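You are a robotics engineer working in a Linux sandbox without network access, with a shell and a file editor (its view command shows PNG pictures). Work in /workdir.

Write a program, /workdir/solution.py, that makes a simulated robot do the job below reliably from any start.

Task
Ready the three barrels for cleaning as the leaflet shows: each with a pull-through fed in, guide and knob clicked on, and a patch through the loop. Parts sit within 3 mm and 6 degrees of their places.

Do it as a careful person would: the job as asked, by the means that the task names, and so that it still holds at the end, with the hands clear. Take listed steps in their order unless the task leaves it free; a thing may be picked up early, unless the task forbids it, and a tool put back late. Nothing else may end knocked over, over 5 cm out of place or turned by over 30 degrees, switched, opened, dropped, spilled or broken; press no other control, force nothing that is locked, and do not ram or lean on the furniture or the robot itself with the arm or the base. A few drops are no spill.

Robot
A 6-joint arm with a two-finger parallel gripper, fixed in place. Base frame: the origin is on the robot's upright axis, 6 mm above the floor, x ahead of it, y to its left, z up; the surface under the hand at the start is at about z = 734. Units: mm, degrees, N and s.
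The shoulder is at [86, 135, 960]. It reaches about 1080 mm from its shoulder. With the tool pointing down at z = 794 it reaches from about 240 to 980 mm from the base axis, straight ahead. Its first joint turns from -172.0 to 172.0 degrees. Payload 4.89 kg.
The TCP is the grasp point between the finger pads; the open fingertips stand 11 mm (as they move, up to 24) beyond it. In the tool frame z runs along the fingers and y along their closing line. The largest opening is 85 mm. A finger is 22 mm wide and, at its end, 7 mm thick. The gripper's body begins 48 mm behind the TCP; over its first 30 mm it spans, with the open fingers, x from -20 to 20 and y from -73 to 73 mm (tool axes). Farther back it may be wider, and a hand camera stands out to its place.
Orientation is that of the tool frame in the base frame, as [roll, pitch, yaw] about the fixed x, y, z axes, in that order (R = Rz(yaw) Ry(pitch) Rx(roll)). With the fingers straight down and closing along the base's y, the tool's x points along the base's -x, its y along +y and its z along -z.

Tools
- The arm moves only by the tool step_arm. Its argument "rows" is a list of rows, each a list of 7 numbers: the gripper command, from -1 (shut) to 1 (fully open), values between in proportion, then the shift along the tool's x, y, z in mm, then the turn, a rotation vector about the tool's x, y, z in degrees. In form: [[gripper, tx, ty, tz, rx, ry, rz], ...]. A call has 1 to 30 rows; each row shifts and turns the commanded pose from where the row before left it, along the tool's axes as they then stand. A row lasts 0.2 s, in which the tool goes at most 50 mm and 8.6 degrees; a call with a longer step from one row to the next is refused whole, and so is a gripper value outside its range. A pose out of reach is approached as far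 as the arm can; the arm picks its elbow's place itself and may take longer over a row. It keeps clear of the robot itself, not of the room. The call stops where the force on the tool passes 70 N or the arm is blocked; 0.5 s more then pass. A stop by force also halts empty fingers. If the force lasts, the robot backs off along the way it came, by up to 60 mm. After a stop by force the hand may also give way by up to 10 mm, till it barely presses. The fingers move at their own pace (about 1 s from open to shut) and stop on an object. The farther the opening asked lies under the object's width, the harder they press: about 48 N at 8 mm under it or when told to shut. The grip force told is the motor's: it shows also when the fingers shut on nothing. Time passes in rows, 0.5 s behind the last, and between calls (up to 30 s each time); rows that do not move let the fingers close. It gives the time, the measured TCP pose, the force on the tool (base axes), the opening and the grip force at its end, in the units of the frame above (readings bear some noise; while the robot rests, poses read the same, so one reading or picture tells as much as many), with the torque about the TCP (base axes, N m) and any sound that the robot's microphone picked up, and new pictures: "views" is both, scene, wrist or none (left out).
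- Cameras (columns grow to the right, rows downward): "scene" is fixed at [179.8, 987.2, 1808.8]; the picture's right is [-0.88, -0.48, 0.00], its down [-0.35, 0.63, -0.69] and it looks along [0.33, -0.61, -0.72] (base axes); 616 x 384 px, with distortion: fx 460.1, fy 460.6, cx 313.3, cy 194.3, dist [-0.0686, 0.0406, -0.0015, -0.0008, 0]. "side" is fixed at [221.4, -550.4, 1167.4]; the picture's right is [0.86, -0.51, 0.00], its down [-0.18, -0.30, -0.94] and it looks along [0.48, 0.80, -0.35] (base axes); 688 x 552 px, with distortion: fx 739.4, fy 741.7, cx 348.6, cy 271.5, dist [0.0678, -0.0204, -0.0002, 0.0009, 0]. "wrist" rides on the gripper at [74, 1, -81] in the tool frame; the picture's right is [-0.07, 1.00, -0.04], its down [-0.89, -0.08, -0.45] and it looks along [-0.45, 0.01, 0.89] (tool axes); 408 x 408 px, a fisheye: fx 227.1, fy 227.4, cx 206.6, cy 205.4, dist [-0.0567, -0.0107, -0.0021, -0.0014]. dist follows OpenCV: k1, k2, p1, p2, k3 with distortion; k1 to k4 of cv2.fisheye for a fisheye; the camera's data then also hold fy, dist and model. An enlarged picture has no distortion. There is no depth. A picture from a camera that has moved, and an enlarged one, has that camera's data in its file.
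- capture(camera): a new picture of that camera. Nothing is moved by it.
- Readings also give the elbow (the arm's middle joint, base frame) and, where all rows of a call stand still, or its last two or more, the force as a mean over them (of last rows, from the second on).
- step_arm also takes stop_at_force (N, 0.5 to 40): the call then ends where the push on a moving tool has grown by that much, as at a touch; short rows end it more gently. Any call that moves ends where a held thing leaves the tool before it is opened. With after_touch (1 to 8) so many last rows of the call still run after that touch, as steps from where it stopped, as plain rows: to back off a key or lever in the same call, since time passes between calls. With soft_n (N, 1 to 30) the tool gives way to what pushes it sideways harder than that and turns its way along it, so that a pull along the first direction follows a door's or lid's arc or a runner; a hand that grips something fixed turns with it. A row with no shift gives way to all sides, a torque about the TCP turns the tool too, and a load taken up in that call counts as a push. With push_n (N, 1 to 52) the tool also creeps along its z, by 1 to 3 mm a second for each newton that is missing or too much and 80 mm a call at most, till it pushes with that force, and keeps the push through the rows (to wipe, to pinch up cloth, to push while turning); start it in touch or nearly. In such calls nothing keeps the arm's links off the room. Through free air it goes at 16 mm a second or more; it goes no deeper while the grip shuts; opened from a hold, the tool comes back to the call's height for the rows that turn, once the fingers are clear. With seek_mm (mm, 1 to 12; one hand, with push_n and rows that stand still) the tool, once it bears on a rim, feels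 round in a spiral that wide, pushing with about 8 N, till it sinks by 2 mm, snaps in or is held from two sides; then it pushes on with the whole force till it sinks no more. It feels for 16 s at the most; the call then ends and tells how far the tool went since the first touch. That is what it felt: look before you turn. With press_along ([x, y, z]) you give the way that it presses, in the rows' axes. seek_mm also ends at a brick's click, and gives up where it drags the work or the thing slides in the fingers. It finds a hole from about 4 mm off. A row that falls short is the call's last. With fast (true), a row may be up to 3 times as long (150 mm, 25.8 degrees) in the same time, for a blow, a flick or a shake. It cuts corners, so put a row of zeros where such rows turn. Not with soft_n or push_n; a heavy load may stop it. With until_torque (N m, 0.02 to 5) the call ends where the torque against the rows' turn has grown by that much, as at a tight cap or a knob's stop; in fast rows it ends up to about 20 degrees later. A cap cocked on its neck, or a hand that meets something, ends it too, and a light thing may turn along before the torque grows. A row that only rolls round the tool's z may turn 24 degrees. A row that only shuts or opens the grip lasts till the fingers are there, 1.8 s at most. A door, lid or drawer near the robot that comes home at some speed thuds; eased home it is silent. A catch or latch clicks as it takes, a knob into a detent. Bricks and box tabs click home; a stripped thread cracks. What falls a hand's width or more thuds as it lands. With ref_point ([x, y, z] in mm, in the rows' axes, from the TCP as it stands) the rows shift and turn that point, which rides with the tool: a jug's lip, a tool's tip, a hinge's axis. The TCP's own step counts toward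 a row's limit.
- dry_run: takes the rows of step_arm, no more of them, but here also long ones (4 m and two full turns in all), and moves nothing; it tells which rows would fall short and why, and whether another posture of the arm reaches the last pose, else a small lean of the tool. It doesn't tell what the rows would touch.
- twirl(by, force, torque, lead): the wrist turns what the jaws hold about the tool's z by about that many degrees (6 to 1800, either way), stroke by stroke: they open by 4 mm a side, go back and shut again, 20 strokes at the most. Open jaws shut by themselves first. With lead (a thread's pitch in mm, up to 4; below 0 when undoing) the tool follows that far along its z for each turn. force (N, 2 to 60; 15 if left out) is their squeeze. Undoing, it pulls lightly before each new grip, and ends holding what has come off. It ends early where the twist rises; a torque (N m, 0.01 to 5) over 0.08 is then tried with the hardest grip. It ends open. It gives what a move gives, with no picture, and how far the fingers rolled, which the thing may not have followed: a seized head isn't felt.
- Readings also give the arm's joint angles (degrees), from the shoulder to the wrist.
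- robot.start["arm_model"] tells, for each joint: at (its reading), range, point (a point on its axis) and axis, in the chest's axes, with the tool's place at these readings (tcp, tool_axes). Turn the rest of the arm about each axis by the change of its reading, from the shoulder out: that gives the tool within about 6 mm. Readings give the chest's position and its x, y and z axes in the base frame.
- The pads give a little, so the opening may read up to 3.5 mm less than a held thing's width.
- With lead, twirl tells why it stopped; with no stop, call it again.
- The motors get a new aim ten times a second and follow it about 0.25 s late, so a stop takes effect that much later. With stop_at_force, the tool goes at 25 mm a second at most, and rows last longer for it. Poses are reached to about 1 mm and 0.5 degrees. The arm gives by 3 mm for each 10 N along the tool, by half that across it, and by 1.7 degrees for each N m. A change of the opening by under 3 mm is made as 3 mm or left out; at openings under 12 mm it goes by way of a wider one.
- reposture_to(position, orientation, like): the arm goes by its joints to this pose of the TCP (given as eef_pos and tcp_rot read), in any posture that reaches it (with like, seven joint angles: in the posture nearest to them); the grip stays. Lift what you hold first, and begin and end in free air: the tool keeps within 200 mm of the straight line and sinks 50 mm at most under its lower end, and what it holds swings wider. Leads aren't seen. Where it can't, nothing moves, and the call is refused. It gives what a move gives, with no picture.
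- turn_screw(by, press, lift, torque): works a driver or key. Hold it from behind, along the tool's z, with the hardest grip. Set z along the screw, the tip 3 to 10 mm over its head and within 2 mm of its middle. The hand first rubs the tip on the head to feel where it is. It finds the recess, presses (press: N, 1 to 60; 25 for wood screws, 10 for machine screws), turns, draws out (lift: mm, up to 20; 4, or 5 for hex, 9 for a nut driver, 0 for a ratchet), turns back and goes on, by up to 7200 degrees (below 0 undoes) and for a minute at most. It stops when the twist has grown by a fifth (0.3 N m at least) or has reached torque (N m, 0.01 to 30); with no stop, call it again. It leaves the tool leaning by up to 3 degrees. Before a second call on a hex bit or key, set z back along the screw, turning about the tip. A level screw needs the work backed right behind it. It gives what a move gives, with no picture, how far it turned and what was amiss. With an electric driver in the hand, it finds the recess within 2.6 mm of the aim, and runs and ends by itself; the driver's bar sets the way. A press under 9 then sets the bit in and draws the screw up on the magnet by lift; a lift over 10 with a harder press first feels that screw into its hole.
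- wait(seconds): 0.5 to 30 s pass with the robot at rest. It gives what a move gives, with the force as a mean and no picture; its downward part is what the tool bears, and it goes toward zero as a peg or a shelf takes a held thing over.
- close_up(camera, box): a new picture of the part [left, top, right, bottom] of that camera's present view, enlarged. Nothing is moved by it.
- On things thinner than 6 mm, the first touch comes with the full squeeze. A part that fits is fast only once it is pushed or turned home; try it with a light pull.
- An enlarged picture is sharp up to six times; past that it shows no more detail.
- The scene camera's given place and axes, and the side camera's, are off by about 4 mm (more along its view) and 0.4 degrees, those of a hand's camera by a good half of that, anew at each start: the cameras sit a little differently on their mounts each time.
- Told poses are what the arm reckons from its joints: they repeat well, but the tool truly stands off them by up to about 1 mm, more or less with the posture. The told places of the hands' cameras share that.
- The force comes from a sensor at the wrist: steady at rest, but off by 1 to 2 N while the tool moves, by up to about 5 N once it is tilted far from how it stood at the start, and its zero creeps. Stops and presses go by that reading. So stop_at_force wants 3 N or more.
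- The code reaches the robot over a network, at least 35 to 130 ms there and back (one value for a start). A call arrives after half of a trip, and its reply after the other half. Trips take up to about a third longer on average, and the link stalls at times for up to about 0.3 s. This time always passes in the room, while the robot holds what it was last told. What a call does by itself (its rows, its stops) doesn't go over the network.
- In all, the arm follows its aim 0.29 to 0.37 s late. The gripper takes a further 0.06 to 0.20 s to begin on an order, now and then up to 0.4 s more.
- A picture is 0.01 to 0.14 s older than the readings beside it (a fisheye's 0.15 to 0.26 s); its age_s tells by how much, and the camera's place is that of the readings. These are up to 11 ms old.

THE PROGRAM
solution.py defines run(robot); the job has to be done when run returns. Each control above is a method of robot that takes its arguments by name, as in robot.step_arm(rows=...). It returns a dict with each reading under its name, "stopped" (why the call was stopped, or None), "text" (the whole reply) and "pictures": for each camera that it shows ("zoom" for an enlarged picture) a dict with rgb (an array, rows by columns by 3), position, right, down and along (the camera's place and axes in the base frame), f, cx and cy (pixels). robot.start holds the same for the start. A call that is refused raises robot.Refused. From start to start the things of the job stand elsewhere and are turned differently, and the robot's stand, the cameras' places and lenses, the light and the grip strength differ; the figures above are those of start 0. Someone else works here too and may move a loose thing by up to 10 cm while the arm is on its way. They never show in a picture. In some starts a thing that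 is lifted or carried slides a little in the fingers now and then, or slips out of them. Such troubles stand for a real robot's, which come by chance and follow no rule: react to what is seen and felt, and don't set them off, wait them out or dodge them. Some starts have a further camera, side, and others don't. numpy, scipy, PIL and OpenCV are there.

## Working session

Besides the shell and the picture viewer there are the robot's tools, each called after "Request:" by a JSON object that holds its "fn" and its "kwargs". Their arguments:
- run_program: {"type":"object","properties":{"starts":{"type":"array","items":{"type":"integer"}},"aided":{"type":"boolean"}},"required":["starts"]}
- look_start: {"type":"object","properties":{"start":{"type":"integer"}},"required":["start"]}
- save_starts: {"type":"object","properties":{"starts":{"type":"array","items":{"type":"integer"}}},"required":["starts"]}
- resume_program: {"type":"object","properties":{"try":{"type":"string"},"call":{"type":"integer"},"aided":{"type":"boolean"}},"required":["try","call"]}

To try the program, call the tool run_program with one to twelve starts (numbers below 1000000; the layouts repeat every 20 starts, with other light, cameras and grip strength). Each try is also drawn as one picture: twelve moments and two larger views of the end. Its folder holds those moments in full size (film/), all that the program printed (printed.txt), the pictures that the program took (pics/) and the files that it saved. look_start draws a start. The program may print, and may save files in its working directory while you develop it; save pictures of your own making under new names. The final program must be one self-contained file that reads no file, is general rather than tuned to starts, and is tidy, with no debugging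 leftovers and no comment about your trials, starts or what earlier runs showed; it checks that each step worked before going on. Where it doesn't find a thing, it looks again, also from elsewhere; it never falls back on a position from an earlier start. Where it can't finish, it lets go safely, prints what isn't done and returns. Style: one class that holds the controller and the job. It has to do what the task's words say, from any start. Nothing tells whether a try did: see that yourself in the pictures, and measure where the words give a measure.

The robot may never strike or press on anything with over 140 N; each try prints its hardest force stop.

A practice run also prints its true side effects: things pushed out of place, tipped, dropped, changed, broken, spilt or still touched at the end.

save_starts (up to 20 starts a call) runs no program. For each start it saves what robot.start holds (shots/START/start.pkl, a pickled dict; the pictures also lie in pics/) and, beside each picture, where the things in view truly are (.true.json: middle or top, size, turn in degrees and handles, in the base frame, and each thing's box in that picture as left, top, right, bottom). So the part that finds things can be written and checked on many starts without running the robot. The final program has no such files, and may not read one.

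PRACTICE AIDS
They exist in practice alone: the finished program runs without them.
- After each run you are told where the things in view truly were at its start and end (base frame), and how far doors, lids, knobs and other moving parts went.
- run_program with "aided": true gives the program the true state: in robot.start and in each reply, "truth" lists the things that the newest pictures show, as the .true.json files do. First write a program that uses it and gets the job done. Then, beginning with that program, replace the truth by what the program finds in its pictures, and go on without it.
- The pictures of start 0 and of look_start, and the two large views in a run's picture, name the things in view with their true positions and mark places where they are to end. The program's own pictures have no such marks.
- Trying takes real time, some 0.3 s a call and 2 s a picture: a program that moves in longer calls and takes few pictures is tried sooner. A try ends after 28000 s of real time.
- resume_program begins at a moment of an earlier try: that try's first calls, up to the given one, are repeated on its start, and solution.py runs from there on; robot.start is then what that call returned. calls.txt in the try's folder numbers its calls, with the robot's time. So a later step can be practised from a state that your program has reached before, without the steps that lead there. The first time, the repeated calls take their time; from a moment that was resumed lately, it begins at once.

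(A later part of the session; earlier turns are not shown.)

```bash
cd /workdir && cat src/c_search.py src/d_arm.py dev.py x.py mk.sh
```

```text
# ---------------------------------------------------------------- searching

def greenness(r, g, b):
    return np.clip(np.log(g / r), 0, 0.5)


def darkness(r, g, b):
    return -np.log(r)


def matt_darkness(r, g, b):
    """Darkness with narrow highlights filled in."""
    return cv2.morphologyEx(np.nan_to_num(darkness(r, g, b)), cv2.MORPH_CLOSE, np.ones((5, 5))) + 0 * r


def whiteness(r, g, b):
    return np.log(np.minimum(r, b))


def yellowness(r, g, b):
    """How much more yellow a colour is than the wooden racks, which make up most of what is yellowish."""
    yellow = 0.4 * (np.minimum(r, 1.4 * g) + g) - b
    wood = np.percentile(yellow[yellow > 5], 60) if (yellow > 5).any() else 0
    return np.log(np.maximum(yellow - min(wood, 45), 0) + 30)


def blueness(r, g, b):
    return np.clip(np.log(b / np.maximum(r, 0.9 * g)) - 0.03, 0, 0.1) * (g > 0.8 * np.nanmedian(g))


# For each kind: what makes it stand out, its length and width from above, and its height over the table.
LOOKS = {
    'stand': (greenness, 346, 146, 12),
    'barrel': (matt_darkness, 200, 14, 29),
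    'pull-through': (darkness, 236, 4, 23),
    'guide': (whiteness, 31, 22, 20),
    'knob': (yellowness, 33, 22, 20),
    'patch': (blueness, 14, 14, 36),
}
CELL = 1.5


def plan_view(views, points):
    """The tone at each of a grid of points, from the nearest view; NaN where none shows it."""
    tone, nearest = np.full(points.shape, np.nan, np.float32), np.full(points.shape[:2], np.inf)
    for view in views:
        pixels, distance = project(view, points), norm(points - view.camera[:3, 3], axis=2)
        better = within(view, pixels, 1) & (distance < nearest)
        tone[better], nearest[better] = sample(view.tone, pixels)[better], distance[better]
    return tone


def bars(image, length, width):
    """For each cell: how well a bar of that size (in cells) stands out there from all its sides, and its heading."""
    rows, columns = image.shape
    length, width, rim = int(length) | 1, int(width) | 1, int(np.clip(width / 4, 3, 7)) | 1
    best, headings = np.zeros_like(image), np.zeros_like(image)
    for degrees in np.arange(0, 180, min(30 * np.clip(width, 7, 35) / length, 10)):
        rotation = turn(Z * -degrees)[:2, :2]
        size = np.abs(rotation) @ (columns, rows)
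        warp = np.column_stack([rotation, (size - rotation @ (columns, rows)) / 2])
        level = cv2.warpAffine(image, warp, size.astype(int), borderValue=np.nan)
        unseen = np.isnan(level)
        inside = cv2.blur(np.where(unseen, np.float32(-50), level), (length, width))
        level[unseen] = 50
        side, end = cv2.blur(level, (length, rim)), cv2.blur(level, (max(rim, length // 12) | 1, width))
        beside, beyond = (width + rim) // 2, (length + max(rim, length // 12)) // 2 + 1
        sides = inside - np.maximum(np.roll(side, beside, 0), np.roll(side, -beside, 0))
        ends = inside - np.maximum(np.roll(end, beyond, 1), np.roll(end, -beyond, 1))
        score = np.cbrt(np.maximum(sides, 0) ** 2 * np.maximum(ends, 0))
        score = cv2.warpAffine(score, warp, (columns, rows), flags=cv2.WARP_INVERSE_MAP | cv2.INTER_LINEAR)
        headings[score > best] = degrees
        best = np.maximum(best, score)
    return best, headings


def search(kind, views, white, low, high, table, scale, count, taken=None):
    """Rough poses of what looks like that kind between the corners low and high, the likeliest first.

    taken(points) tells which places are accounted for already.
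    """
    feature, length, width, height = LOOKS[kind]
    x, y = np.meshgrid(np.arange(low[0], high[0], CELL), np.arange(low[1], high[1], CELL))
    points = np.dstack([x, y, np.full(x.shape, table + height)])
    colours = np.exp(plan_view(views, points) - white).astype(np.float32)
    score, headings = bars(feature(*np.moveaxis(colours, 2, 0)), length * scale / CELL, width * scale / CELL)
    if taken:
        score[score > 0] *= ~taken(points[score > 0])
    least = 0.3 * score.max()
    for _ in range(count):
        if score.max() <= least:
            return
        cell = np.unravel_index(score.argmax(), score.shape)
        axes = UPRIGHT if kind == 'patch' else turn(Z * headings[cell])
        yield changed(thing(kind, pose(points[cell], axes), scale), score=score.max())
        spent = (np.array(cell[::-1], float), (1.7 * length / CELL, (width + 12) / CELL), float(headings[cell]))
        cv2.fillConvexPoly(score, cv2.boxPoints(spent).astype(np.int32), 0)


def either_way(part):
    """The part as it is, and end for end."""
    return [part, changed(part, pose=part.pose @ pose(axes=turn(Z * 180)))]


def showing(views, part):
    axis = apply(frame_of(part), np.linspace(part.shape.low * X, part.shape.high * X, 5))
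    return [view for view in views if within(view, project(view, axis), 10).sum() >= 2]


# ---------------------------------------------------------------- the arm and its grasps

SHOULDER = np.array([60, 0, 960])
DOWN = np.diag([1.0, -1, -1])


def arm_state(tool):
    """How far the arm is stretched at that tool pose, and the angles of its first and last joint."""
    wrist = tool[:3, 3] - 242 * tool[:3, 2] - SHOULDER
    swivel = heading_of(wrist) - np.degrees(np.arcsin(134 / max(norm(wrist[:2]), 134)))
    bend = unit(np.cross(heading(swivel + 90), tool[:3, 2]))
    forearm = wrist + 100 * bend
    roll = np.degrees(np.arctan2(np.cross(bend, tool[:3, 0]) @ tool[:3, 2], bend @ tool[:3, 0]))
    return Record(stretch=np.hypot(forearm @ heading(swivel), forearm[2]), swivel=swivel, roll=roll)


def reachable(tool):
    state = arm_state(tool)
    return 250 < state.stretch < 803 and abs(state.roll) < 167


def within_reach(tool, pivot):
    """The pose, leant towards the robot and twisted about the pivot as little as it takes to reach it."""
    across = unit(np.cross(pivot - SHOULDER, Z))
    for lean in range(0, 50, 3):
        for twist in (0, 16, -16):
            candidate = swung(swung(tool, Z * twist, pivot), across * lean, pivot)
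            if reachable(candidate):
                return candidate
    raise Mishap('a place is out of reach')


def workable(tool):
    """Whether the arm reaches the pose, and can come and go there."""
    return all(reachable(shifted(tool, by)) for by in (0 * Z, 70 * Z, 20 * tool[:3, 0], -20 * tool[:3, 0]))


def about_axis(axis, tool):
    """A tool pose given in the frame axis, rolled about that frame's x as little as it takes to reach it."""
    for degrees in sorted(range(-44, 45, 4), key=abs):
        if workable(rolled(axis, degrees) @ tool):
            return rolled(axis, degrees) @ tool
    raise Mishap('a place on the stand is out of reach')


def lean_and_yaw(tool):
    lean = unit(np.cross(tool[:3, 2], Z)) * angle(-Z, tool[:3, 2])
    return lean, heading_of(turn(-lean) @ tool[:3, 0])


def path(start, goal, step):
    """Poses along the straight way to the goal, turning the way round that the wrist allows."""
    (lean, yaw), (end_lean, end_yaw) = lean_and_yaw(start), lean_and_yaw(goal)
    before, after = arm_state(start), arm_state(goal)
    by_joints = after.swivel - after.roll - before.swivel + before.roll
    sweep = by_joints + (end_yaw - yaw - by_joints + 180) % 360 - 180
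    way = goal[:3, 3] - start[:3, 3]
    count = int(max(norm(way) / step, (abs(sweep) + norm(end_lean - lean)) / 8)) + 1
    return [pose(start[:3, 3] + t * way, turn(lean + t * (end_lean - lean)) @ turn(Z * (yaw + t * sweep)) @ DOWN)
            for t in np.arange(1, count + 1) / count]


def rolled(frame, degrees):
    return frame @ pose(axes=turn(X * degrees))


def tilt_of(tools):
    return np.degrees(np.arccos(np.clip(-tools[..., 2, 2], -1, 1)))


def points_of(part):
    return apply(frame_of(part), part.shape.edges[:, :3])


def centred(in_hand, grip):
    """A part's pose in the tool's frame once the pads have closed on the point grip of its axis."""
    axis, point = in_hand[:3, 0], apply(in_hand, X * grip)
    return shifted(swung(in_hand, np.degrees(np.cross(axis, unit(axis * (1, 0, 1)))), point), -Y * point[1])


ROLLS = np.array([rolled(np.eye(4), degrees) for degrees in range(0, 360, 4)])
PITCHES = (0, 10, -10, 20, -20, 35, -35, 45, -45, 55, -55, 80, -80, 90, -90)


# ================================================================ development harness
import pickle, time, traceback, os
np.set_printoptions(precision=1, suppress=True, linewidth=200)
NAMES={'stand':'cleaning stand','barrel':'pistol barrel','pull-through':'pull-through','guide':'bore guide','knob':'pull knob','patch':'rolled patch'}
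LOG=open('log.txt','w'); MOV=open('moves.txt','w'); DEV=Record(calls=0,pics=0,truth=None,n=0,clock=0,fits=[])
def log(*a):
    print('%3d %4.0f'%(DEV.calls,DEV.clock),*a,file=LOG,flush=True)
class Spy:
    def __init__(s,r): s.r=r; s.start=r.start; s.Refused=r.Refused
    def __getattr__(s,n):
        def f(**k):
            o=getattr(s.r,n)(**k); DEV.calls+=1; DEV.clock=o.get('clock',DEV.clock); DEV.last=o
            if o.get('truth'): DEV.truth=o['truth']
            if n=='close_up': DEV.pics+=1
            if 'joint angles' in o:
                T=pose(o['eef_pos'],Rotation.from_euler('xyz',o['tcp_rot'],degrees=True).as_matrix()); a=arm_state(T); j=o['joint angles']
                if abs(a.roll-j[-1])>3 or abs(a.swivel-j[0])>3: log('   IK?',j,a)
            if 'eef_pos' in o: print(DEV.calls,o['eef_pos'],o['tcp_rot'],'F',o.get('mean force',o['force']),'M',o['moment'],'w',o['grip_width'],len(k.get('rows',[])),k.get('stop_at_force',''),file=MOV,flush=True)
            if o.get('stopped'): log('   STOP',o['stopped'][:60],'of',len(k.get('rows',[])),o['force'])
            for l in o['text'].split('\n'):
                if 'heard' in l or 'short' in l: log('   ',l[:150],o['force'])
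            return o
        return f
_view_of=view_of
def view_of(picture,camera,blockers):
    v=_view_of(picture,camera,blockers); v.rgb=picture['rgb']; return v
_fit=fit
def fit(sightings,spread):
    q,m=_fit(sightings,spread); DEV.fits.append((m,sightings(q))); return q,m
def sheet(name,pairs):
    ims=[]
    for part,v in pairs:
        im=v.rgb.copy(); p,t=visible_edges(part,v)
        for u in np.rint(project(v,apply(frame_of(part),p))).astype(int): im[u[1],u[0]]=(255,0,255)
        ims.append(cv2.resize(im,(408,408)))
    DEV.n+=1; f='d%03d_%s'%(DEV.n,name)
    if ims: cv2.imwrite(f+'.png',np.hstack(ims)[...,::-1])
    lite=lambda t:(t.kind,t.pose,t.scale)
    pickle.dump([(lite(p),dict(rgb=cv2.imencode('.png',v.rgb)[1],f=v.f,cx=v.centre[0],cy=v.centre[1]),v.camera,[lite(b)+(2*b.shape.solids[0].frame[1,3]-7.5,) for b in v.blockers if b.name is not p.name]) for p,v in pairs],open(f+'.pkl','wb'))
    return f
def err(p):
    T=[t for t in DEV.truth or [] if t['name']==NAMES[p.kind]]
    if not T: return ''
    c=apply(frame_of(p),{'barrel':(0,0,-5),'pull-through':(18,0,0),'stand':(0,0,24.5)}.get(p.kind,(0,0,0)))
    return 'err %s'%min((c-t['centre'] for t in T),key=norm)
def short(P): return '%s %s'%(P[:3,3],turn_vector(P[:3,:3]))
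class Dev(Job):
    def find_stand(s):
        r=super().find_stand(); log('stand',short(s.stand.pose),'%.3f %.2f'%(s.stand.scale,s.stand.match)); return r
    def calibrate(s):
        DEV.fits=[]; m=s.mount
        try: super().calibrate()
        finally: log('calib',short(s.stand.pose),'%.3f'%s.scale,['%.2f'%f[0] for f in DEV.fits],short(inv(m)@s.mount),err(s.stand),sheet('cal',sum((f[1] for f in DEV.fits),[])))
    def take_stock(s,kind,*a,**k):
        super().take_stock(kind,*a,**k); log('stock',kind,*['%s %.2f'%(p.pose[:3,3],p.match) for p in s.loose if p.kind==kind])
    def inspect(s,part,*a,**k):
        DEV.fits=[]; r=super().inspect(part,*a,**k); m,pr=max(DEV.fits,key=lambda f:f[0]); p=pr[0][0] if pr else part
        log('inspect',part.kind,p.pose[:3,3],['%.2f'%f[0] for f in DEV.fits],'by',short(inv(part.pose)@p.pose),err(p),sheet('ins',pr)); return r
    def follow_stand(s,lane,x):
        DEV.fits=[]; P=s.stand.pose; r=super().follow_stand(lane,x)
        log(' lane',r,*['%.2f'%f[0] for f in DEV.fits],short(inv(P)@s.stand.pose),*(['barrel',(inv(s.goal('barrel',lane))@s.placed['barrel',lane].pose)[:2,3]] if ('barrel',lane) in s.placed else []),sheet('lane',sum((f[1] for f in DEV.fits[-2:]),[]))); return r
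    def see_rod(s,lane,low,*a):
        DEV.fits=[]; r=super().see_rod(lane,low,*a); m,pr=max(DEV.fits,key=lambda f:f[0]); E=s.error_of(ROD,lane)
        log(' tip' if low<0 else ' loop',r,'%.2f'%m,E[:3,3],'roll %.0f'%turn_vector(E[:3,:3])[0],err(s.placed[ROD,lane]),'knob %s'%(inv(s.goal('knob',lane))@s.carried(s.tool).pose)[:3,3] if s.held else '',sheet('rod',pr)); return r
    def see_knob(s,lane):
        r=super().see_knob(lane); log(' knob depth %.1f'%r,'%.2f'%s.placed['knob',lane].match,short(s.error_of('knob',lane))); return r
    def report(s,m): log('MISHAP',m); print(DEV.calls,m)
    def confirm(s,kind,lane):
        super().confirm(kind,lane); log('AT',kind,lane,short(s.error_of(kind,lane)))
    def see_held(s,in_hand,*a):
        DEV.fits=[]; r=in_hand; sl=None
        try: r,sl=super().see_held(in_hand,*a); return r,sl
        finally: log(' held',*['%.2f'%f[0] for f in DEV.fits],'SLID' if sl and a[0]>1 else '','w',s.width,(r-in_hand)[:3,3],turn_vector(r[:3,:3]@in_hand[:3,:3].T),err(s.carried(s.tool)),sheet('held',DEV.fits[0][1]))
    def plan_grasp(s,part,goal):
        t=time.process_time(); r=super().plan_grasp(part,goal); log(' grasp',(inv(r)@part.pose)[:3,3],'tilt %.0f roll %.0f stretch %.0f room %.1f  %.1fs'%(tilt_of(r),arm_state(r).roll,arm_state(r).stretch,s.room(r,PARTS[part.kind].width+12),time.process_time()-t)); return r
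    def install(s,kind,lane):
        log('=====',kind,lane)
        lite=lambda t:(t.kind,t.pose,t.scale)
        pickle.dump(dict(mount=s.mount,white=s.white,opening=s.opening,lens=s.lens,stand=lite(s.stand),loose=[lite(p) for p in s.loose],placed={k:lite(p) for k,p in s.placed.items()},done=s.done,clearing=s.clearing),open('state%d.pkl'%DEV.calls,'wb'))
        return super().install(kind,lane)
def resumed(robot,path):
    S=pickle.load(open('/workdir/runs/'+path,'rb')); r=Spy(robot); r.start=dict(r.start); r.start['pictures']={'wrist':S['lens']}
    if 'eef_pos' not in r.start: r.start.update({k:v for k,v in r.wait(seconds=0.5).items() if k!='pictures'})
    s=Dev(r); s.mount,s.white,s.opening=S['mount'],S['white'],S['opening']
    s.stand=thing(*S['stand']); s.loose=[changed(thing(*p),match=.8) for p in S['loose']]; s.placed={k:thing(*p) for k,p in S['placed'].items()}
    s.done=S.get('done',set(s.placed)); s.clearing=S.get('clearing')
    return s
def truth(s,*kinds):
    s.robot.capture(camera='scene')
    return [np.array([*t['centre'],t['turn'] if 'turn' in t else 0]) for k in kinds for t in DEV.truth if t['name']==NAMES[k]]
def main(robot): Dev(Spy(robot)).run()
def run(robot):
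    t=time.time()
    try: main(robot)
    except Exception as e: log(traceback.format_exc()); print('EXC',repr(e))
    print('calls',DEV.calls,'pics',DEV.pics,'real %.0f cpu %.0f'%(time.time()-t,time.process_time()))
def main(robot): resumed(robot,'020_start26/state230.pkl').assemble()
#!/bin/bash
cd /workdir; if [ "$1" = clean ]; then cat src/[a-e]_*.py > solution.py; else cat src/[a-e]_*.py dev.py "$@" > solution.py; fi; python3 -m py_compile solution.py && wc -l solution.py
```

```bash
cd /workdir && wc runs/032_start26/log.txt && head -110 runs/032_start26/log.txt | cut -c1-220
```

```text
  371  6407 33729 runs/032_start26/log.txt
  0    0 ===== pull-through 52.9
  8  345 inspect pull-through [652.2 228.1 755.9] ['0.83'] by [ 0.  -0.6  0.3] [-7.5 -0.2 -0.1] err [-0.8  0.6  0. ] d001_ins
  8  345  grasp [-36.2   0.   18.1] tilt 2 roll 99 stretch 528 room 7.7  0.0s
 16  359  held 0.80  w 2.7 [-0.1  0.1  0. ] [-0.  -0.   0.1] err [-0.2  0.3 -1.7] d002_held
 20  364  lane True 0.69 0.75 [0.1 0.8 0. ] [0. 0. 0.] barrel [-0.4 -0.2] d003_lane
 22  366  held 0.73  w 2.7 [-0.  -0.4  0.5] [-0.   0.9  0.3] err [ 0.1  0.  -0.7] d004_held
 24  369  held 0.79  w 2.7 [ 0.  -0.4  0.4] [-0.   0.5  0.3] err [ 0.1 -0.3 -1.2] d005_held
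 27  375  lane True 0.67 0.84 [-0.4 -0.1  0. ] [ 0.   0.  -0.1] barrel [-0.6  0.1] d006_lane
 32  380  lane True 0.70 0.83 [0.3 0.3 0. ] [0. 0. 0.] barrel [-0.6 -0.2] d007_lane
 40  395  lane True 0.64 0.75 [-0.2 -0.1  0. ] [ 0.  0. -0.] barrel [-0.7  0.2] d008_lane
 46  405  lane True 0.66 0.79 [ 0.2 -0.2  0. ] [0.  0.  0.1] barrel [-0.7  0.3] d009_lane
 52  415  lane True 0.62 0.79 [-0.  0.  0.] [ 0.  0. -0.] barrel [-0.6  0.3] d010_lane
 55  422  lane True 0.57 0.00 [0.  0.1 0. ] [ 0.   0.  -0.1] barrel [0. 0.] d011_lane
 56  422  loop True 0.54 [ 0.3 -0.4  0.4] roll -22 err [ 0.2 -0.3 -0. ]  d012_rod
 68  440  loop True 0.56 [-0.2  0.2  0. ] roll -24 err [-0.2 -0.8 -0.4]  d013_rod
 68  440 ===== pull-through 0
 77  449 inspect pull-through [684.1 229.9 755.3] ['0.82'] by [ 0.1  0.2 -0.1] [-17.   -0.2  -0.1] err [ 0.1  0.4 -0.6] d014_ins
 77  449  grasp [-36.2  -0.   18.1] tilt 2 roll 99 stretch 573 room 7.3  0.0s
 85  460  held 0.80  w 2.7 [-0.   0.1 -0. ] [-0.   0.   0.1] err [-0.1  0.1 -0.7] d015_held
 89  466  lane True 0.66 0.75 [ 0.1 -0.2  0. ] [0.  0.  0.2] barrel [-0.6  0.7] d016_lane
 91  468  held 0.76  w 2.7 [-0.1 -0.3  0.7] [0.  1.1 0.2] err [-0.3 -0.3 -1.2] d017_held
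 93  471  held 0.80  w 2.7 [ 0.  -0.2  0.2] [0.  0.3 0.2] err [-0.1 -0.3 -1.5] d018_held
 98  479  lane True 0.64 0.84 [-0.2  0.5  0. ] [ 0.  0. -0.] barrel [-0.7  0.2] d019_lane
103  484  lane True 0.63 0.74 [ 0.2 -0.3  0. ] [0. 0. 0.] barrel [-0.6 -0.1] d020_lane
111  499  lane True 0.62 0.79 [-0.2 -0.1  0. ] [0. 0. 0.] barrel [-0.6  0.6] d021_lane
118  510  lane True 0.63 0.82 [0.  0.1 0. ] [ 0.  0. -0.] barrel [-0.6  0.5] d022_lane
125  521  lane True 0.59 0.78 [-0.1 -0.1  0. ] [0. 0. 0.] barrel [-0.6  0.6] d023_lane
128  528  lane True 0.56 0.00 [ 0.2 -0.3  0. ] [ 0.   0.  -0.1] barrel [-0.  0.] d024_lane
129  528  loop True 0.56 [ 0.7  0.4 -0.1] roll -21 err [-0.2 -0.4 -0.5]  d025_rod
140  545  loop True 0.58 [-0.7 -0.2  0.1] roll -23 err [-0.7 -0.1 -0.3]  d026_rod
140  545 ===== pull-through -52.9
149  554 inspect pull-through [715.7 231.9 756. ] ['0.83'] by [-0.2  0.1  0.3] [-15.5  -0.2  -0.3] err [-0.3  0.3  0.1] d027_ins
149  554  grasp [-36.2  -0.   18.1] tilt 2 roll 99 stretch 590 room 10.0  0.0s
158  566  held 0.80  w 2.7 [-0.4  0.2  0. ] [ 0. -0.  0.] err [ 0.2 -0.  -0.6] d028_held
162  571  lane True 0.63 0.82 [0.4 0.4 0. ] [0.  0.  0.1] barrel [-0.5 -0.3] d029_lane
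164  573  held 0.77  w 2.7 [-0.3 -0.4  0.8] [0.  1.3 0.3] err [-0.2  0.4 -1. ] d030_held
166  576  held 0.82  w 2.7 [-0.1 -0.4  0.4] [-0.   0.2  0.3] err [ 0.   0.2 -1.5] d031_held
171  584  lane True 0.55 0.79 [-0.8  0.   0. ] [0.  0.  0.1] barrel [-0.7 -0.1] d032_lane
176  590  lane True 0.64 0.79 [ 0.7 -0.   0. ] [ 0.   0.  -0.1] barrel [-0.6 -0.2] d033_lane
184  607  lane True 0.53 0.73 [-0.2 -0.1  0. ] [0. 0. 0.] barrel [-0.6  0.1] d034_lane
191  618  lane True 0.57 0.76 [0.2 0.2 0. ] [ 0.   0.  -0.1] barrel [-0.6  0.1] d035_lane
196  627  lane True 0.53 0.76 [ 0.  -0.3  0. ] [0. 0. 0.] barrel [-0.6  0.1] d036_lane
199  634  lane True 0.55 0.00 [ 0.3 -0.4  0. ] [0. 0. 0.] barrel [0. 0.] d037_lane
200  634  loop True 0.54 [ 0.3 -0.2  0.1] roll -21 err [-0.6 -0.3 -0.3]  d038_rod
213  653  loop True 0.56 [-0.6 -1.   0.2] roll -23 err [-1.4 -0.4 -0.2]  d039_rod
213  653 ===== knob 52.9
218  664 inspect knob [835.7 -28.  749.9] ['0.68', '0.55'] by [ 0.   0.2 -0.8] [ 0.  -0.3 -0.5] err [-0.3 -0.  -1.1] d040_ins
218  664  grasp [-0.   0.  17.8] tilt 0 roll 157 stretch 664 room 9.4  0.0s
224  674  held 0.69  w 22.8 [-0.3  0.3 -0.2] [ 0.   0.  -0.2] err [-0.5  0.  -1.4] d041_held
228  680  lane True 0.59 0.71 [-1.1  0.2  0. ] [ 0.  0. -0.] barrel [0.1 0.3] d042_lane
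229  680  tip True 0.85 [-0.3  0.1  0. ] roll 0 err [-0.5 -0.1 -0.4] knob [ 80.6 -10.1  67.1] d043_rod
231  682  held 0.66  w 22.8 [-0.1 -0.1 -0.1] [-0.  -0.5  0.3] err [ 0.4 -0.4 -0.7] d044_held
233  686  held 0.70  w 22.8 [ 0.2 -0.1 -0.4] [-0.  -0.   0.4] err [ 0.1 -0.6 -1. ] d045_held
238  692  tip True 0.62 [0.3 0.2 0. ] roll 0 err [-0.4 -0.6 -0.4] knob [-8.  -0.  -0.7] d046_rod
240  695  tip True 0.53 [ 4.2  0.3 -0. ] roll 0 err [ 0.5 -0.6 -0.4] knob [-1.   0.8  0.2] d047_rod
242  697  tip True 0.74 [3.  0.3 0. ] roll 0 err [-0.4 -1.4 -0.3] knob [-3.4  0.5  0.9] d048_rod
244  699  tip False 0.38 [3.  0.3 0. ] roll 0 err [ 0.6  3.6 -0.3] knob [ 2.  -0.2  0.5] d049_rod
249  708  lane True 0.62 0.67 [0.1 0.4 0. ] [0.  0.  0.3] barrel [0.1 0.3] d050_lane
251  708  tip True 0.84 [6.4 0.3 0. ] roll -0 err [ 0.8  0.3 -0.3]  d051_rod
251  708  knob depth 9.1 0.54 [ 1.3 -0.2 -0.3] [0.  1.3 2.9]
253  713  lane False 0.52 [0. 0. 0.] [ 0.  0. -0.] barrel [0.1 0.3] d052_lane
259  725  lane False 0.52 [0. 0. 0.] [ 0.  0. -0.] barrel [0.1 0.3] d053_lane
265  737  lane False 0.49 [0. 0. 0.] [0. 0. 0.] barrel [0.1 0.3] d054_lane
269  744 MISHAP the stand is not to be seen
271  748  lane True 0.62 0.67 [0.3 0.  0. ] [0.  0.  0.2] barrel [0.1 0.3] d055_lane
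273  748  tip True 0.86 [6.3 0.2 0. ] roll -0 err [ 0.4  0.4 -0.3]  d056_rod
273  748  knob depth 9.3 0.77 [ 1.5  0.5 -2.3] [  0.  -11.2  -1.6]
275  753  lane False 0.50 [0. 0. 0.] [ 0.  0. -0.] barrel [0.1 0.3] d057_lane
281  765  lane False 0.51 [-0.  0.  0.] [0. 0. 0.] barrel [0.1 0.3] d058_lane
287  777  lane True 0.52 0.00 [0.3 0.1 0. ] [ 0.   0.  -0.1] barrel [0. 0.] d059_lane
288  777  loop True 0.51 [ 6.2 -0.4  0.1] roll -21 err [-0.1 -0.  -0.2]  d060_rod
302  797  loop True 0.58 [ 0.3 -0.3  0.1] roll -23 err [ 0.2 -1.1 -0.3]  d061_rod
310  807  loop True 0.54 [ 0.  -0.6  0.4] roll -24 err [-1.1 -0.8  0.1]  d062_rod
320  820  loop True 0.53 [ 0.3 -0.6  0.5] roll -24 err [-1.1 -1.1  0.1]  d063_rod
328  830  loop True 0.56 [-0.3  0.2 -0. ] roll -23 err [-0.3 -0.6 -0.4]  d064_rod
331  836  lane True 0.63 0.66 [-0.5 -0.5  0. ] [0.  0.  0.3] barrel [0.5 0.3] d065_lane
332  836 MISHAP the knob is not at its place
336  846 inspect knob [892.6 -16.2 750.2] ['0.68', '0.52'] by [-0.7 -0.2 -0.5] [-0.  -0.6  0.7] err [ 0.6 -0.2 -0.8] d066_ins
336  846  grasp [ 0.  -0.  17.8] tilt 0 roll 158 stretch 722 room 8.4  0.0s
344  858  held 0.61  w 23.2 [-0.3  0.5 -0.1] [ 0.  -0.  -0.6] err [ 0.3 -0.2 -1. ] d067_held
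348  864  lane True 0.60 0.72 [0.1 0.4 0. ] [ 0.   0.  -0.1] barrel [0.7 0.3] d068_lane
349  864  tip True 0.83 [-1.   0.2  0. ] roll -0 err [-0.   0.1 -0.4] knob [78.5 -7.  69.1] d069_rod
351  866  held 0.64  w 22.8 [ 0.  -0.2 -0.1] [-0.  -0.1  0.6] err [ 0.2 -0.5 -1.1] d070_held
353  869  held 0.73  w 22.8 [ 0.1 -0.2 -0.1] [-0.   0.2  0.4] err [ 0.4 -0.2 -1.1] d071_held
358  876  tip True 0.78 [6.6 0.9 0. ] roll -0 err [ 1.4 -0.5 -0.3] knob [-9.3  0.2  0.8] d072_rod
360  878  tip True 0.75 [ 9.5 -0.3 -0. ] roll -0 err [ 0.1 -0.4 -0.3] knob [-0.8 -0.6  0.6] d073_rod
362  881  tip False 0.42 [ 9.5 -0.3 -0. ] roll -0 err [ 0.1  1.6 -0.3] knob [1.4 0.6 0.6] d074_rod
364  883  tip False 0.00 [ 9.5 -0.3 -0. ] roll -0 err [ 0.1  1.6 -0.3] knob [ 9.2 -0.2  0.5] d075_rod
369  892  lane True 0.62 0.47 [-0.2 -0.2  0. ] [0.  0.  0.2] barrel [0.4 0.2] d076_lane
371  892  tip True 0.54 [10.4  0.2  0. ] roll 0 err [ 0.3  1.4 -0.3]  d077_rod
371  892  knob depth 12.2 0.76 [8.5 2.2 0.9] [ 0.  -3.1 -0.7]
373  897  lane False 0.49 [0. 0. 0.] [0. 0. 0.] barrel [0.4 0.2] d078_lane
379  909  lane False 0.50 [-0.  0.  0.] [0. 0. 0.] barrel [0.4 0.2] d079_lane
385  921  lane False 0.50 [0. 0. 0.] [0. 0. 0.] barrel [0.4 0.2] d080_lane
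389  928 MISHAP the stand is not to be seen
391  933  lane True 0.62 0.53 [-0.1 -0.1  0. ] [0.  0.  0.4] barrel [0.4 0.2] d081_lane
393  933  tip True 0.71 [16.4  0.3  0. ] roll -0 err [ 0.3 -4.7 -0.2]  d082_rod
393  933  knob depth 6.3 0.78 [8.5 2.4 0.7] [-0.  -2.9 -0.8]
395  938  lane False 0.49 [0. 0. 0.] [ 0.  0. -0.] barrel [0.4 0.2] d083_lane
401  950  lane False 0.51 [0. 0. 0.] [ 0.  0. -0.] barrel [0.4 0.2] d084_lane
407  962  lane False 0.52 [ 0. -0.  0.] [ 0.  0. -0.] barrel [0.4 0.2] d085_lane
411  969 MISHAP the stand is not to be seen
413  973  lane True 0.61 0.54 [-0.3 -0.3  0. ] [0.  0.  0.2] barrel [0.5 0.2] d086_lane
415  973  tip True 0.68 [13.3  0.3  0. ] roll -0 err [ 0.2 -1.7 -0.3]  d087_rod
415  973  knob depth 9.3 0.78 [8.4 2.3 0.7] [-0.  -3.1 -0.9]
417  978  lane False 0.51 [0. 0. 0.] [0. 0. 0.] barrel [0.5 0.2] d088_lane
423  990  lane False 0.51 [0. 0. 0.] [ 0.  0. -0.] barrel [0.5 0.2] d089_lane
429 1002  lane True 0.52 0.00 [ 0.4 -0.3  0. ] [ 0.  0. -0.] barrel [0. 0.] d090_lane
430 1002  loop True 0.51 [11.1 -1.1  0.3] roll -26 err [-1.1  0.1 -0. ]  d091_rod
441 1019  loop True 0.56 [-1.  -0.1  0.1] roll -24 err [-0.7 -0.8 -0.3]  d092_rod
```

```bash
cd /workdir/runs/032_start26 && python3 ../../mont.py 4 408 d043_rod.png d046_rod.png d047_rod.png d048_rod.png d049_rod.png d051_rod.png d052_lane.png d060_rod.png d072_rod.png d073_rod.png d074_rod.png d077_rod.png; ls /workdir/v/m.png; cat ../../mont.py; awk '$1>=230 && $1<=252' moves.txt
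```

```text
/workdir/v/m.png
import sys,glob,numpy as np,cv2,os
from PIL import Image
def mont(files,out,cols=4,size=408):
    t=[]
    for f in files:
        im=np.array(Image.open(f).convert('RGB')); h,w=im.shape[:2]; k=size/max(h,w)
        im=cv2.resize(im,(round(w*k),round(h*k)),interpolation=cv2.INTER_AREA if k<1 else cv2.INTER_CUBIC); 
        cv2.putText(im,os.path.basename(f)[:-4],(3,14),0,0.5,(255,255,0),1); t.append(im)
    H=max(i.shape[0] for i in t)
    t=[np.pad(i,((0,H-i.shape[0]),(0,size-i.shape[1]),(0,0))) for i in t]
    while len(t)%cols: t.append(np.zeros_like(t[0]))
    Image.fromarray(np.vstack([np.hstack(t[i:i+cols]) for i in range(0,len(t),cols)])).save(out)
if __name__=='__main__':
    mont(sys.argv[3:],'/workdir/v/m.png',int(sys.argv[1]),int(sys.argv[2]))
230 [899.7, 381.5, 840.1] [172.3, 1.0, 87.6] F [0.69, -0.36, 0.82] M [0.12, 0.12, -0.02] w 22.8 5 
232 [901.4, 386.1, 793.8] [172.2, 0.5, 87.6] F [0.8, -0.69, 0.7] M [0.14, 0.13, 0.0] w 22.8 8 6
234 [900.1, 382.3, 794.2] [172.7, 0.4, 87.1] F [0.6, -0.5, 0.5] M [0.08, 0.11, 0.0] w 22.8 2 
235 [900.7, 381.1, 794.2] [172.2, 0.5, 87.6] F [1.2, -0.4, 0.6] M [0.07, 0.18, -0.02] w 22.8 2 
236 [899.9, 382.1, 793.8] [172.7, 0.4, 87.6] F [0.9, -0.2, 0.9] M [0.02, 0.13, -0.01] w 22.8 2 
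237 [899.7, 371.1, 793.2] [172.2, 0.5, 87.1] F [0.96, -0.19, 0.32] M [0.04, 0.15, -0.03] w 22.8 11 
239 [900.2, 364.1, 794.2] [172.2, 0.5, 87.6] F [0.68, 0.01, 0.61] M [0.0, 0.1, -0.03] w 22.8 8 
241 [900.2, 366.4, 794.9] [172.7, 0.3, 87.6] F [0.95, -0.5, 0.51] M [0.07, 0.12, -0.03] w 22.8 5 
243 [899.1, 361.2, 794.5] [172.2, 0.5, 87.1] F [0.98, -0.34, 0.52] M [0.05, 0.16, -0.01] w 22.8 7 
245 [899.1, 361.1, 794.5] [172.2, 0.5, 87.1] F [0.96, -0.29, 0.63] M [0.02, 0.16, -0.02] w 31.9 3 
246 [895.0, 361.8, 824.9] [172.1, 0.5, 87.1] F [1.0, -0.4, 0.4] M [0.03, 0.15, -0.02] w 31.9 2 
247 [895.1, 361.7, 837.2] [172.2, 0.5, 87.1] F [0.8, -0.6, 0.7] M [0.09, 0.13, -0.01] w 31.9 1 
248 [926.3, 347.4, 870.0] [-174.3, 11.9, 178.1] F [0.92, -0.84, 1.59] M [0.13, 0.17, -0.02] w 55.1 18 
252 [891.5, 109.3, 863.3] [179.9, -0.5, -92.3] F [0.79, 0.02, 0.71] M [-0.01, 0.11, -0.02] w 15.2 18 
```

View /workdir/v/m.png

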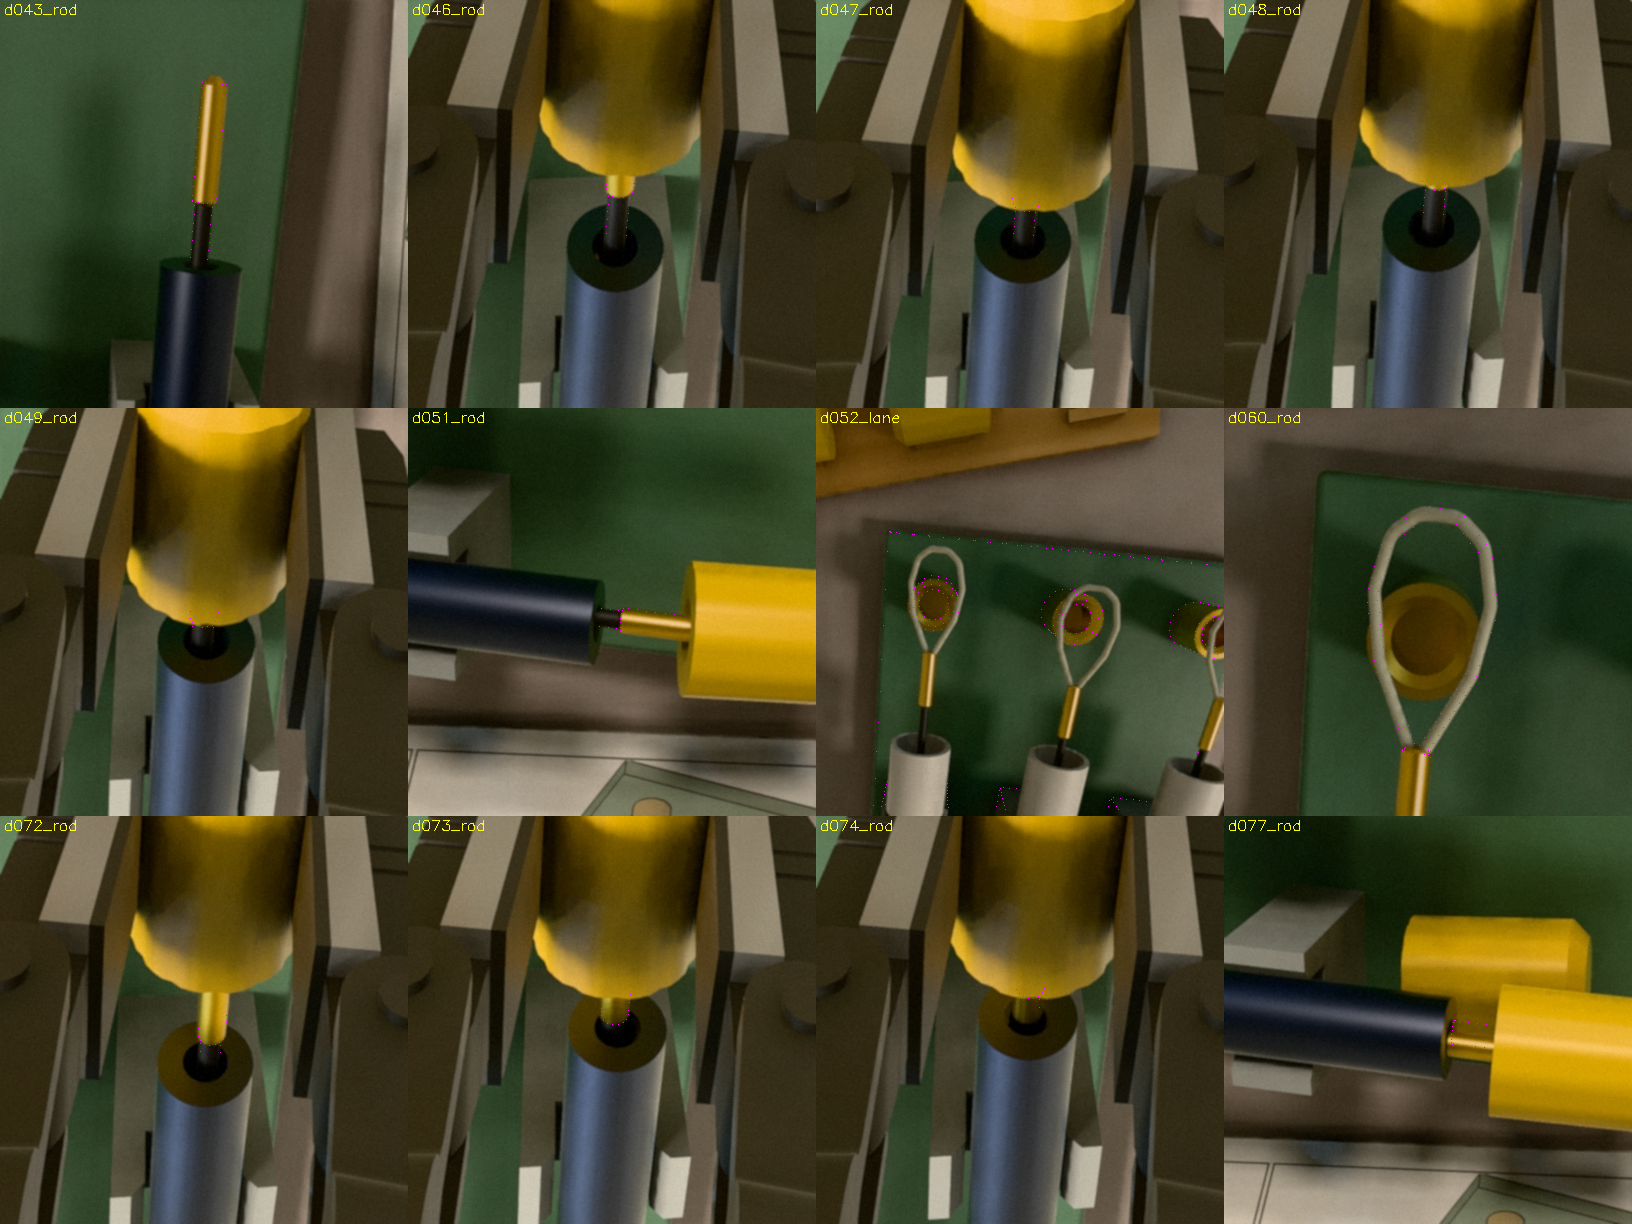

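```bash
cd /workdir/runs/032_start26 && sed -n 111,150p log.txt | cut -c1-200; awk '$1>=441 && $1<=470' moves.txt | cut -c1-140
```

```text
444 1026  lane True 0.63 0.59 [-0.6  0.   0. ] [0.  0.  0.5] barrel [0.2 0.1] d093_lane
446 1026  tip True 0.63 [ 9.8 -1.  -0. ] roll 0 err [ -1.7 -10.7  -0.3]  d094_rod
446 1026  knob depth 1.3 0.81 [-3.3  1.2 -0.9] [ 0.  -4.3 -1. ]
448 1031  lane False 0.50 [-0.  0.  0.] [0. 0. 0.] barrel [0.2 0.1] d095_lane
454 1043  lane False 0.50 [0. 0. 0.] [0. 0. 0.] barrel [0.2 0.1] d096_lane
460 1055  lane False 0.49 [0. 0. 0.] [0. 0. 0.] barrel [0.2 0.1] d097_lane
464 1062 MISHAP the stand is not to be seen
466 1066  lane True 0.62 0.65 [ 0.1 -0.4  0. ] [0.  0.  0.3] barrel [0.2 0.1] d098_lane
468 1066  tip True 0.66 [18.5 -1.1 -0. ] roll 0 err [ -2.6 -19.4  -0.3]  d099_rod
468 1066  knob depth -7.1 0.90 [-3.4  1.5 -1.8] [ 0.  -2.6 -0. ]
470 1072  lane False 0.52 [0. 0. 0.] [0. 0. 0.] barrel [0.2 0.1] d100_lane
476 1084  lane False 0.49 [0. 0. 0.] [ 0.  0. -0.] barrel [0.2 0.1] d101_lane
482 1096  lane True 0.52 0.00 [ 0.5 -0.2  0. ] [ 0.   0.  -0.1] barrel [0. 0.] d102_lane
483 1096  loop False 0.24 [18.7 -1.1 -0. ] roll 0 err [ -2.5 -20.4  -0.3]  d103_rod
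485 1098  lane True 0.54 0.68 [ 0.  -0.3  0. ] [0.  0.  0.1] barrel [-0.4 -0. ] d104_lane
489 1105 MISHAP the pull-through was not where it should be
489 1105 ===== knob 0
493 1116 inspect knob [902.4 365.9 775.5] ['0.66', '0.50'] by [-0.2  1.1 -0.6] [-0.  -4.3 -1.1] err [ 0.4 -0.1 -0.5] d105_ins
493 1116  grasp [-0.   0.  17.8] tilt 9 roll 110 stretch 789 room 4.7  0.0s
499 1126  held 0.70  w 22.8 [-0.2  0.3  0.2] [-0.   0.1  0.2] err [-0.2 -0.3 -0.5] d106_held
503 1130  lane False 0.24 [0. 0. 0.] [ 0.  0. -0.] barrel [-0. -0.] d107_lane
509 1141  lane True 0.61 0.74 [0.3 0.5 0. ] [0.  0.  0.2] barrel [0.2 0.5] d108_lane
510 1141  tip True 0.68 [-1.   1.2 -0. ] roll -0 err [ 2.  -0.3 -0.4] knob [78.2  0.9 69. ] d109_rod
512 1143  held 0.72 SLID w 22.8 [-0.3 -0.  -0.2] [-0.1 11.7 -0.5] err [-0.4 -0.4 -1.5] d110_held
514 1147  held 0.67  w 22.8 [-0.   0.  -0.1] [-0.1 -0.3 -0.3] err [ 0.  -1.  -0.6] d111_held
517 1151  tip True 0.75 [-4.   0.5 -0. ] roll -0 err [ 1.5  2.8 -0.4] knob [-8.7  1.2 -0. ] d112_rod
519 1153  tip False 0.43 [-4.   0.5 -0. ] roll -0 err [ 1.5  3.8 -0.4] knob [-5.9  1.5 -0.2] d113_rod
524 1162  lane True 0.66 0.69 [-0.6 -0.8  0. ] [ 0.   0.  -0.4] barrel [0.1 0.4] d114_lane
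525 1162 MISHAP the knob is not at its place
529 1172 inspect knob [844.8 364.6 772.6] ['0.26', '0.23'] by [-2.9 -1.1 -3.5] [-0.  -0.5 -1.6] err [-0.2  2.6 10.6] d115_ins
531 1176 stock knob [891.2 323.9 754. ] 0.72 [847.  359.7 754.1] 0.70
535 1186 inspect knob [844.6 356.9 756.9] ['0.27', '0.27'] by [-2.8  2.4  2.8] [ 0.   0.1 -7.4] err [-0.4 -5.1 -5.1] d116_ins
537 1190 stock knob [891.2 323.9 754. ] 0.72 [847.3 360.2 753.8] 0.70
541 1200 inspect knob [844.7 359.1 757.6] ['0.21', '0.25'] by [-1.   2.6  3.7] [  0.5  -0.  171.5] err [-0.3 -2.9 -4.4] d117_ins
543 1204 stock knob [891.2 323.9 754. ] 0.72 [847.3 359.7 753.8] 0.69
547 1213 inspect knob [844.5 356.4 756.4] ['0.28', '0.27'] by [-3.3  2.8  2.6] [ 0.   0.7 -8.5] err [-0.5 -5.6 -5.6] d118_ins
549 1217 stock knob [891.2 323.9 754. ] 0.72 [847.3 360.  754. ] 0.70
553 1227 inspect knob [844.7 356.9 756.9] ['0.29', '0.28'] by [-3.1  2.7  2.9] [-0.  -0.  -8.7] err [-0.3 -5.1 -5.1] d119_ins
555 1231 stock knob [891.2 323.9 754. ] 0.72 [846.8 360.  754.2] 0.68
559 1241 inspect knob [844.5 355.8 755. ] ['0.26', '0.25'] by [-4.1  2.4  0.8] [ 0.  -0.3 -8.5] err [-0.5 -6.2 -7. ] d120_ins
442 [890.9, 86.8, 835.8] [179.9, -0.9, -92.2] F [0.7, -0.3, 0.5] M [0.04, 0.09, -0.05] w 14.8 2 
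443 [925.5, 346.7, 871.3] [-174.7, 11.9, 177.8] F [1.15, -1.06, 1.38] M [0.2, 0.15, 0.0] w 54.7 18 
447 [893.0, 109.8, 863.4] [-179.8, -0.4, -92.3] F [0.73, -0.03, 0.84] M [-0.03, 0.1, -0.02] w 14.8 18 
449 [841.2, 328.7, 1068.7] [177.7, 5.7, -179.9] F [0.75, -0.45, 0.9] M [0.11, 0.11, -0.01] w 85.1 17 
451 [865.1, 73.8, 1068.7] [180.0, -0.1, -179.8] F [0.76, -0.41, 0.8] M [0.0, 0.09, -0.03] w 85.1 9 
453 [891.1, 109.5, 864.0] [179.8, -0.5, -92.0] F [0.86, -0.25, 1.37] M [0.05, 0.11, -0.03] w 14.4 17 
455 [842.9, 329.2, 1068.9] [177.6, 5.5, 179.6] F [0.4, -0.47, 1.05] M [0.09, 0.05, -0.01] w 85.1 17 
457 [865.2, 74.3, 1069.2] [179.8, -0.1, -179.8] F [0.59, -0.57, 0.7] M [0.04, 0.05, -0.02] w 85.1 9 
459 [890.9, 108.6, 862.8] [-179.9, -0.6, -91.8] F [1.14, -0.2, 1.17] M [0.05, 0.16, -0.02] w 14.8 17 
461 [843.7, 329.7, 1069.3] [177.6, 5.5, 179.7] F [0.34, -0.37, 1.06] M [0.08, 0.05, -0.01] w 85.1 17 
463 [864.1, 73.8, 1069.4] [-179.8, -0.2, 180.0] F [0.75, -0.42, 0.9] M [-0.03, 0.06, 0.0] w 85.1 9 
465 [925.2, 348.3, 870.2] [-174.6, 12.3, 177.9] F [1.31, -0.88, 1.99] M [0.19, 0.2, -0.01] w 55.1 14 
469 [892.2, 109.7, 863.6] [179.8, -0.3, -92.1] F [0.75, 0.03, 0.95] M [0.0, 0.09, -0.02] w 15.2 18 
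```

```bash
cd /workdir && python3 -c "
import pickle
s=pickle.load(open('shots/0/start.pkl','rb'))
print(s['arm_model'])
"; ls; ls v | head -50
```

```text
{'at': [-10.98, 1.13, 0.0, 106.23, 107.38, 90.01, -11.0], 'range': [[-170.0, 170.0], [-95.0, 112.0], [0.0, 0.0], [2.0, 164.0], [-66.0, 273.0], [-170.0, 170.0], [-175.0, 175.0]], 'point': [[60.0, 0.0, 0.0], [86.3, 135.5, 0.0], [86.3, 135.5, 0.0], [69.6, 5.3, 424.9], [436.9, -66.0, 307.9], [461.1, 58.7, 307.9], [559.3, 39.6, 208.0]], 'axis': [[0.0, 0.0, 1.0], [0.1905, 0.9817, 0.0], [0.0, 0.0, 0.0], [0.1905, 0.9817, 0.0], [-0.1905, -0.9817, 0.0], [-0.9817, 0.1905, -0.0003], [0.0002, -0.0002, -1.0]], 'slides': [False, False, False, False, False, False, False], 'tcp': [559.3, 39.6, 65.9], 'tool_axes': [[-1.0, -0.0003, -0.0002], [-0.0003, 1.0, -0.0002], [0.0002, -0.0002, -1.0]]}
__pycache__
base.py
cal.pkl
calib.py
det.py
dev.py
dims.py
e.py
ed.py
mk.sh
mont.py
off.py
pics
runs
shots
solution.py
src
start0
t.py
tools.py
v
x.py
x0.npy
m.png
m0.png
m1.png
```

```bash
cd /workdir && sed -n '1,3p;228,233p;441,446p' runs/032_start26/calls.txt | cut -c1-150; ls runs/032_start26/state*; cat ed.py
```

```text
1 2.5 s step_arm
2 2.6 s close_up
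3 5.0 s step_arm
228 332.1 s close_up
229 337.8 s step_arm
230 337.9 s close_up
231 340.7 s step_arm
232 340.8 s close_up
233 340.9 s close_up
441 651.6 s step_arm
442 652.9 s step_arm
443 653.0 s close_up
444 654.8 s step_arm
445 658.6 s step_arm
446 658.7 s close_up
runs/032_start26/state0.pkl
runs/032_start26/state140.pkl
runs/032_start26/state213.pkl
runs/032_start26/state489.pkl
runs/032_start26/state68.pkl
runs/032_start26/state825.pkl
class Ed:
    def __init__(s,f): s.f='/workdir/'+f; s.s=open(s.f).read()
    def __enter__(s): return s
    def __exit__(s,t,*a):
        if t is None: open(s.f,'w').write(s.s)
    def rep(s,a,b):
        assert s.s.count(a)==1,(s.s.count(a),a)
        s.s=s.s.replace(a,b)
    def between(s,a,b,new):
        i=s.s.index(a); j=s.s.index(b,i) if b else len(s.s); s.s=s.s[:i]+new+s.s[j:]
```

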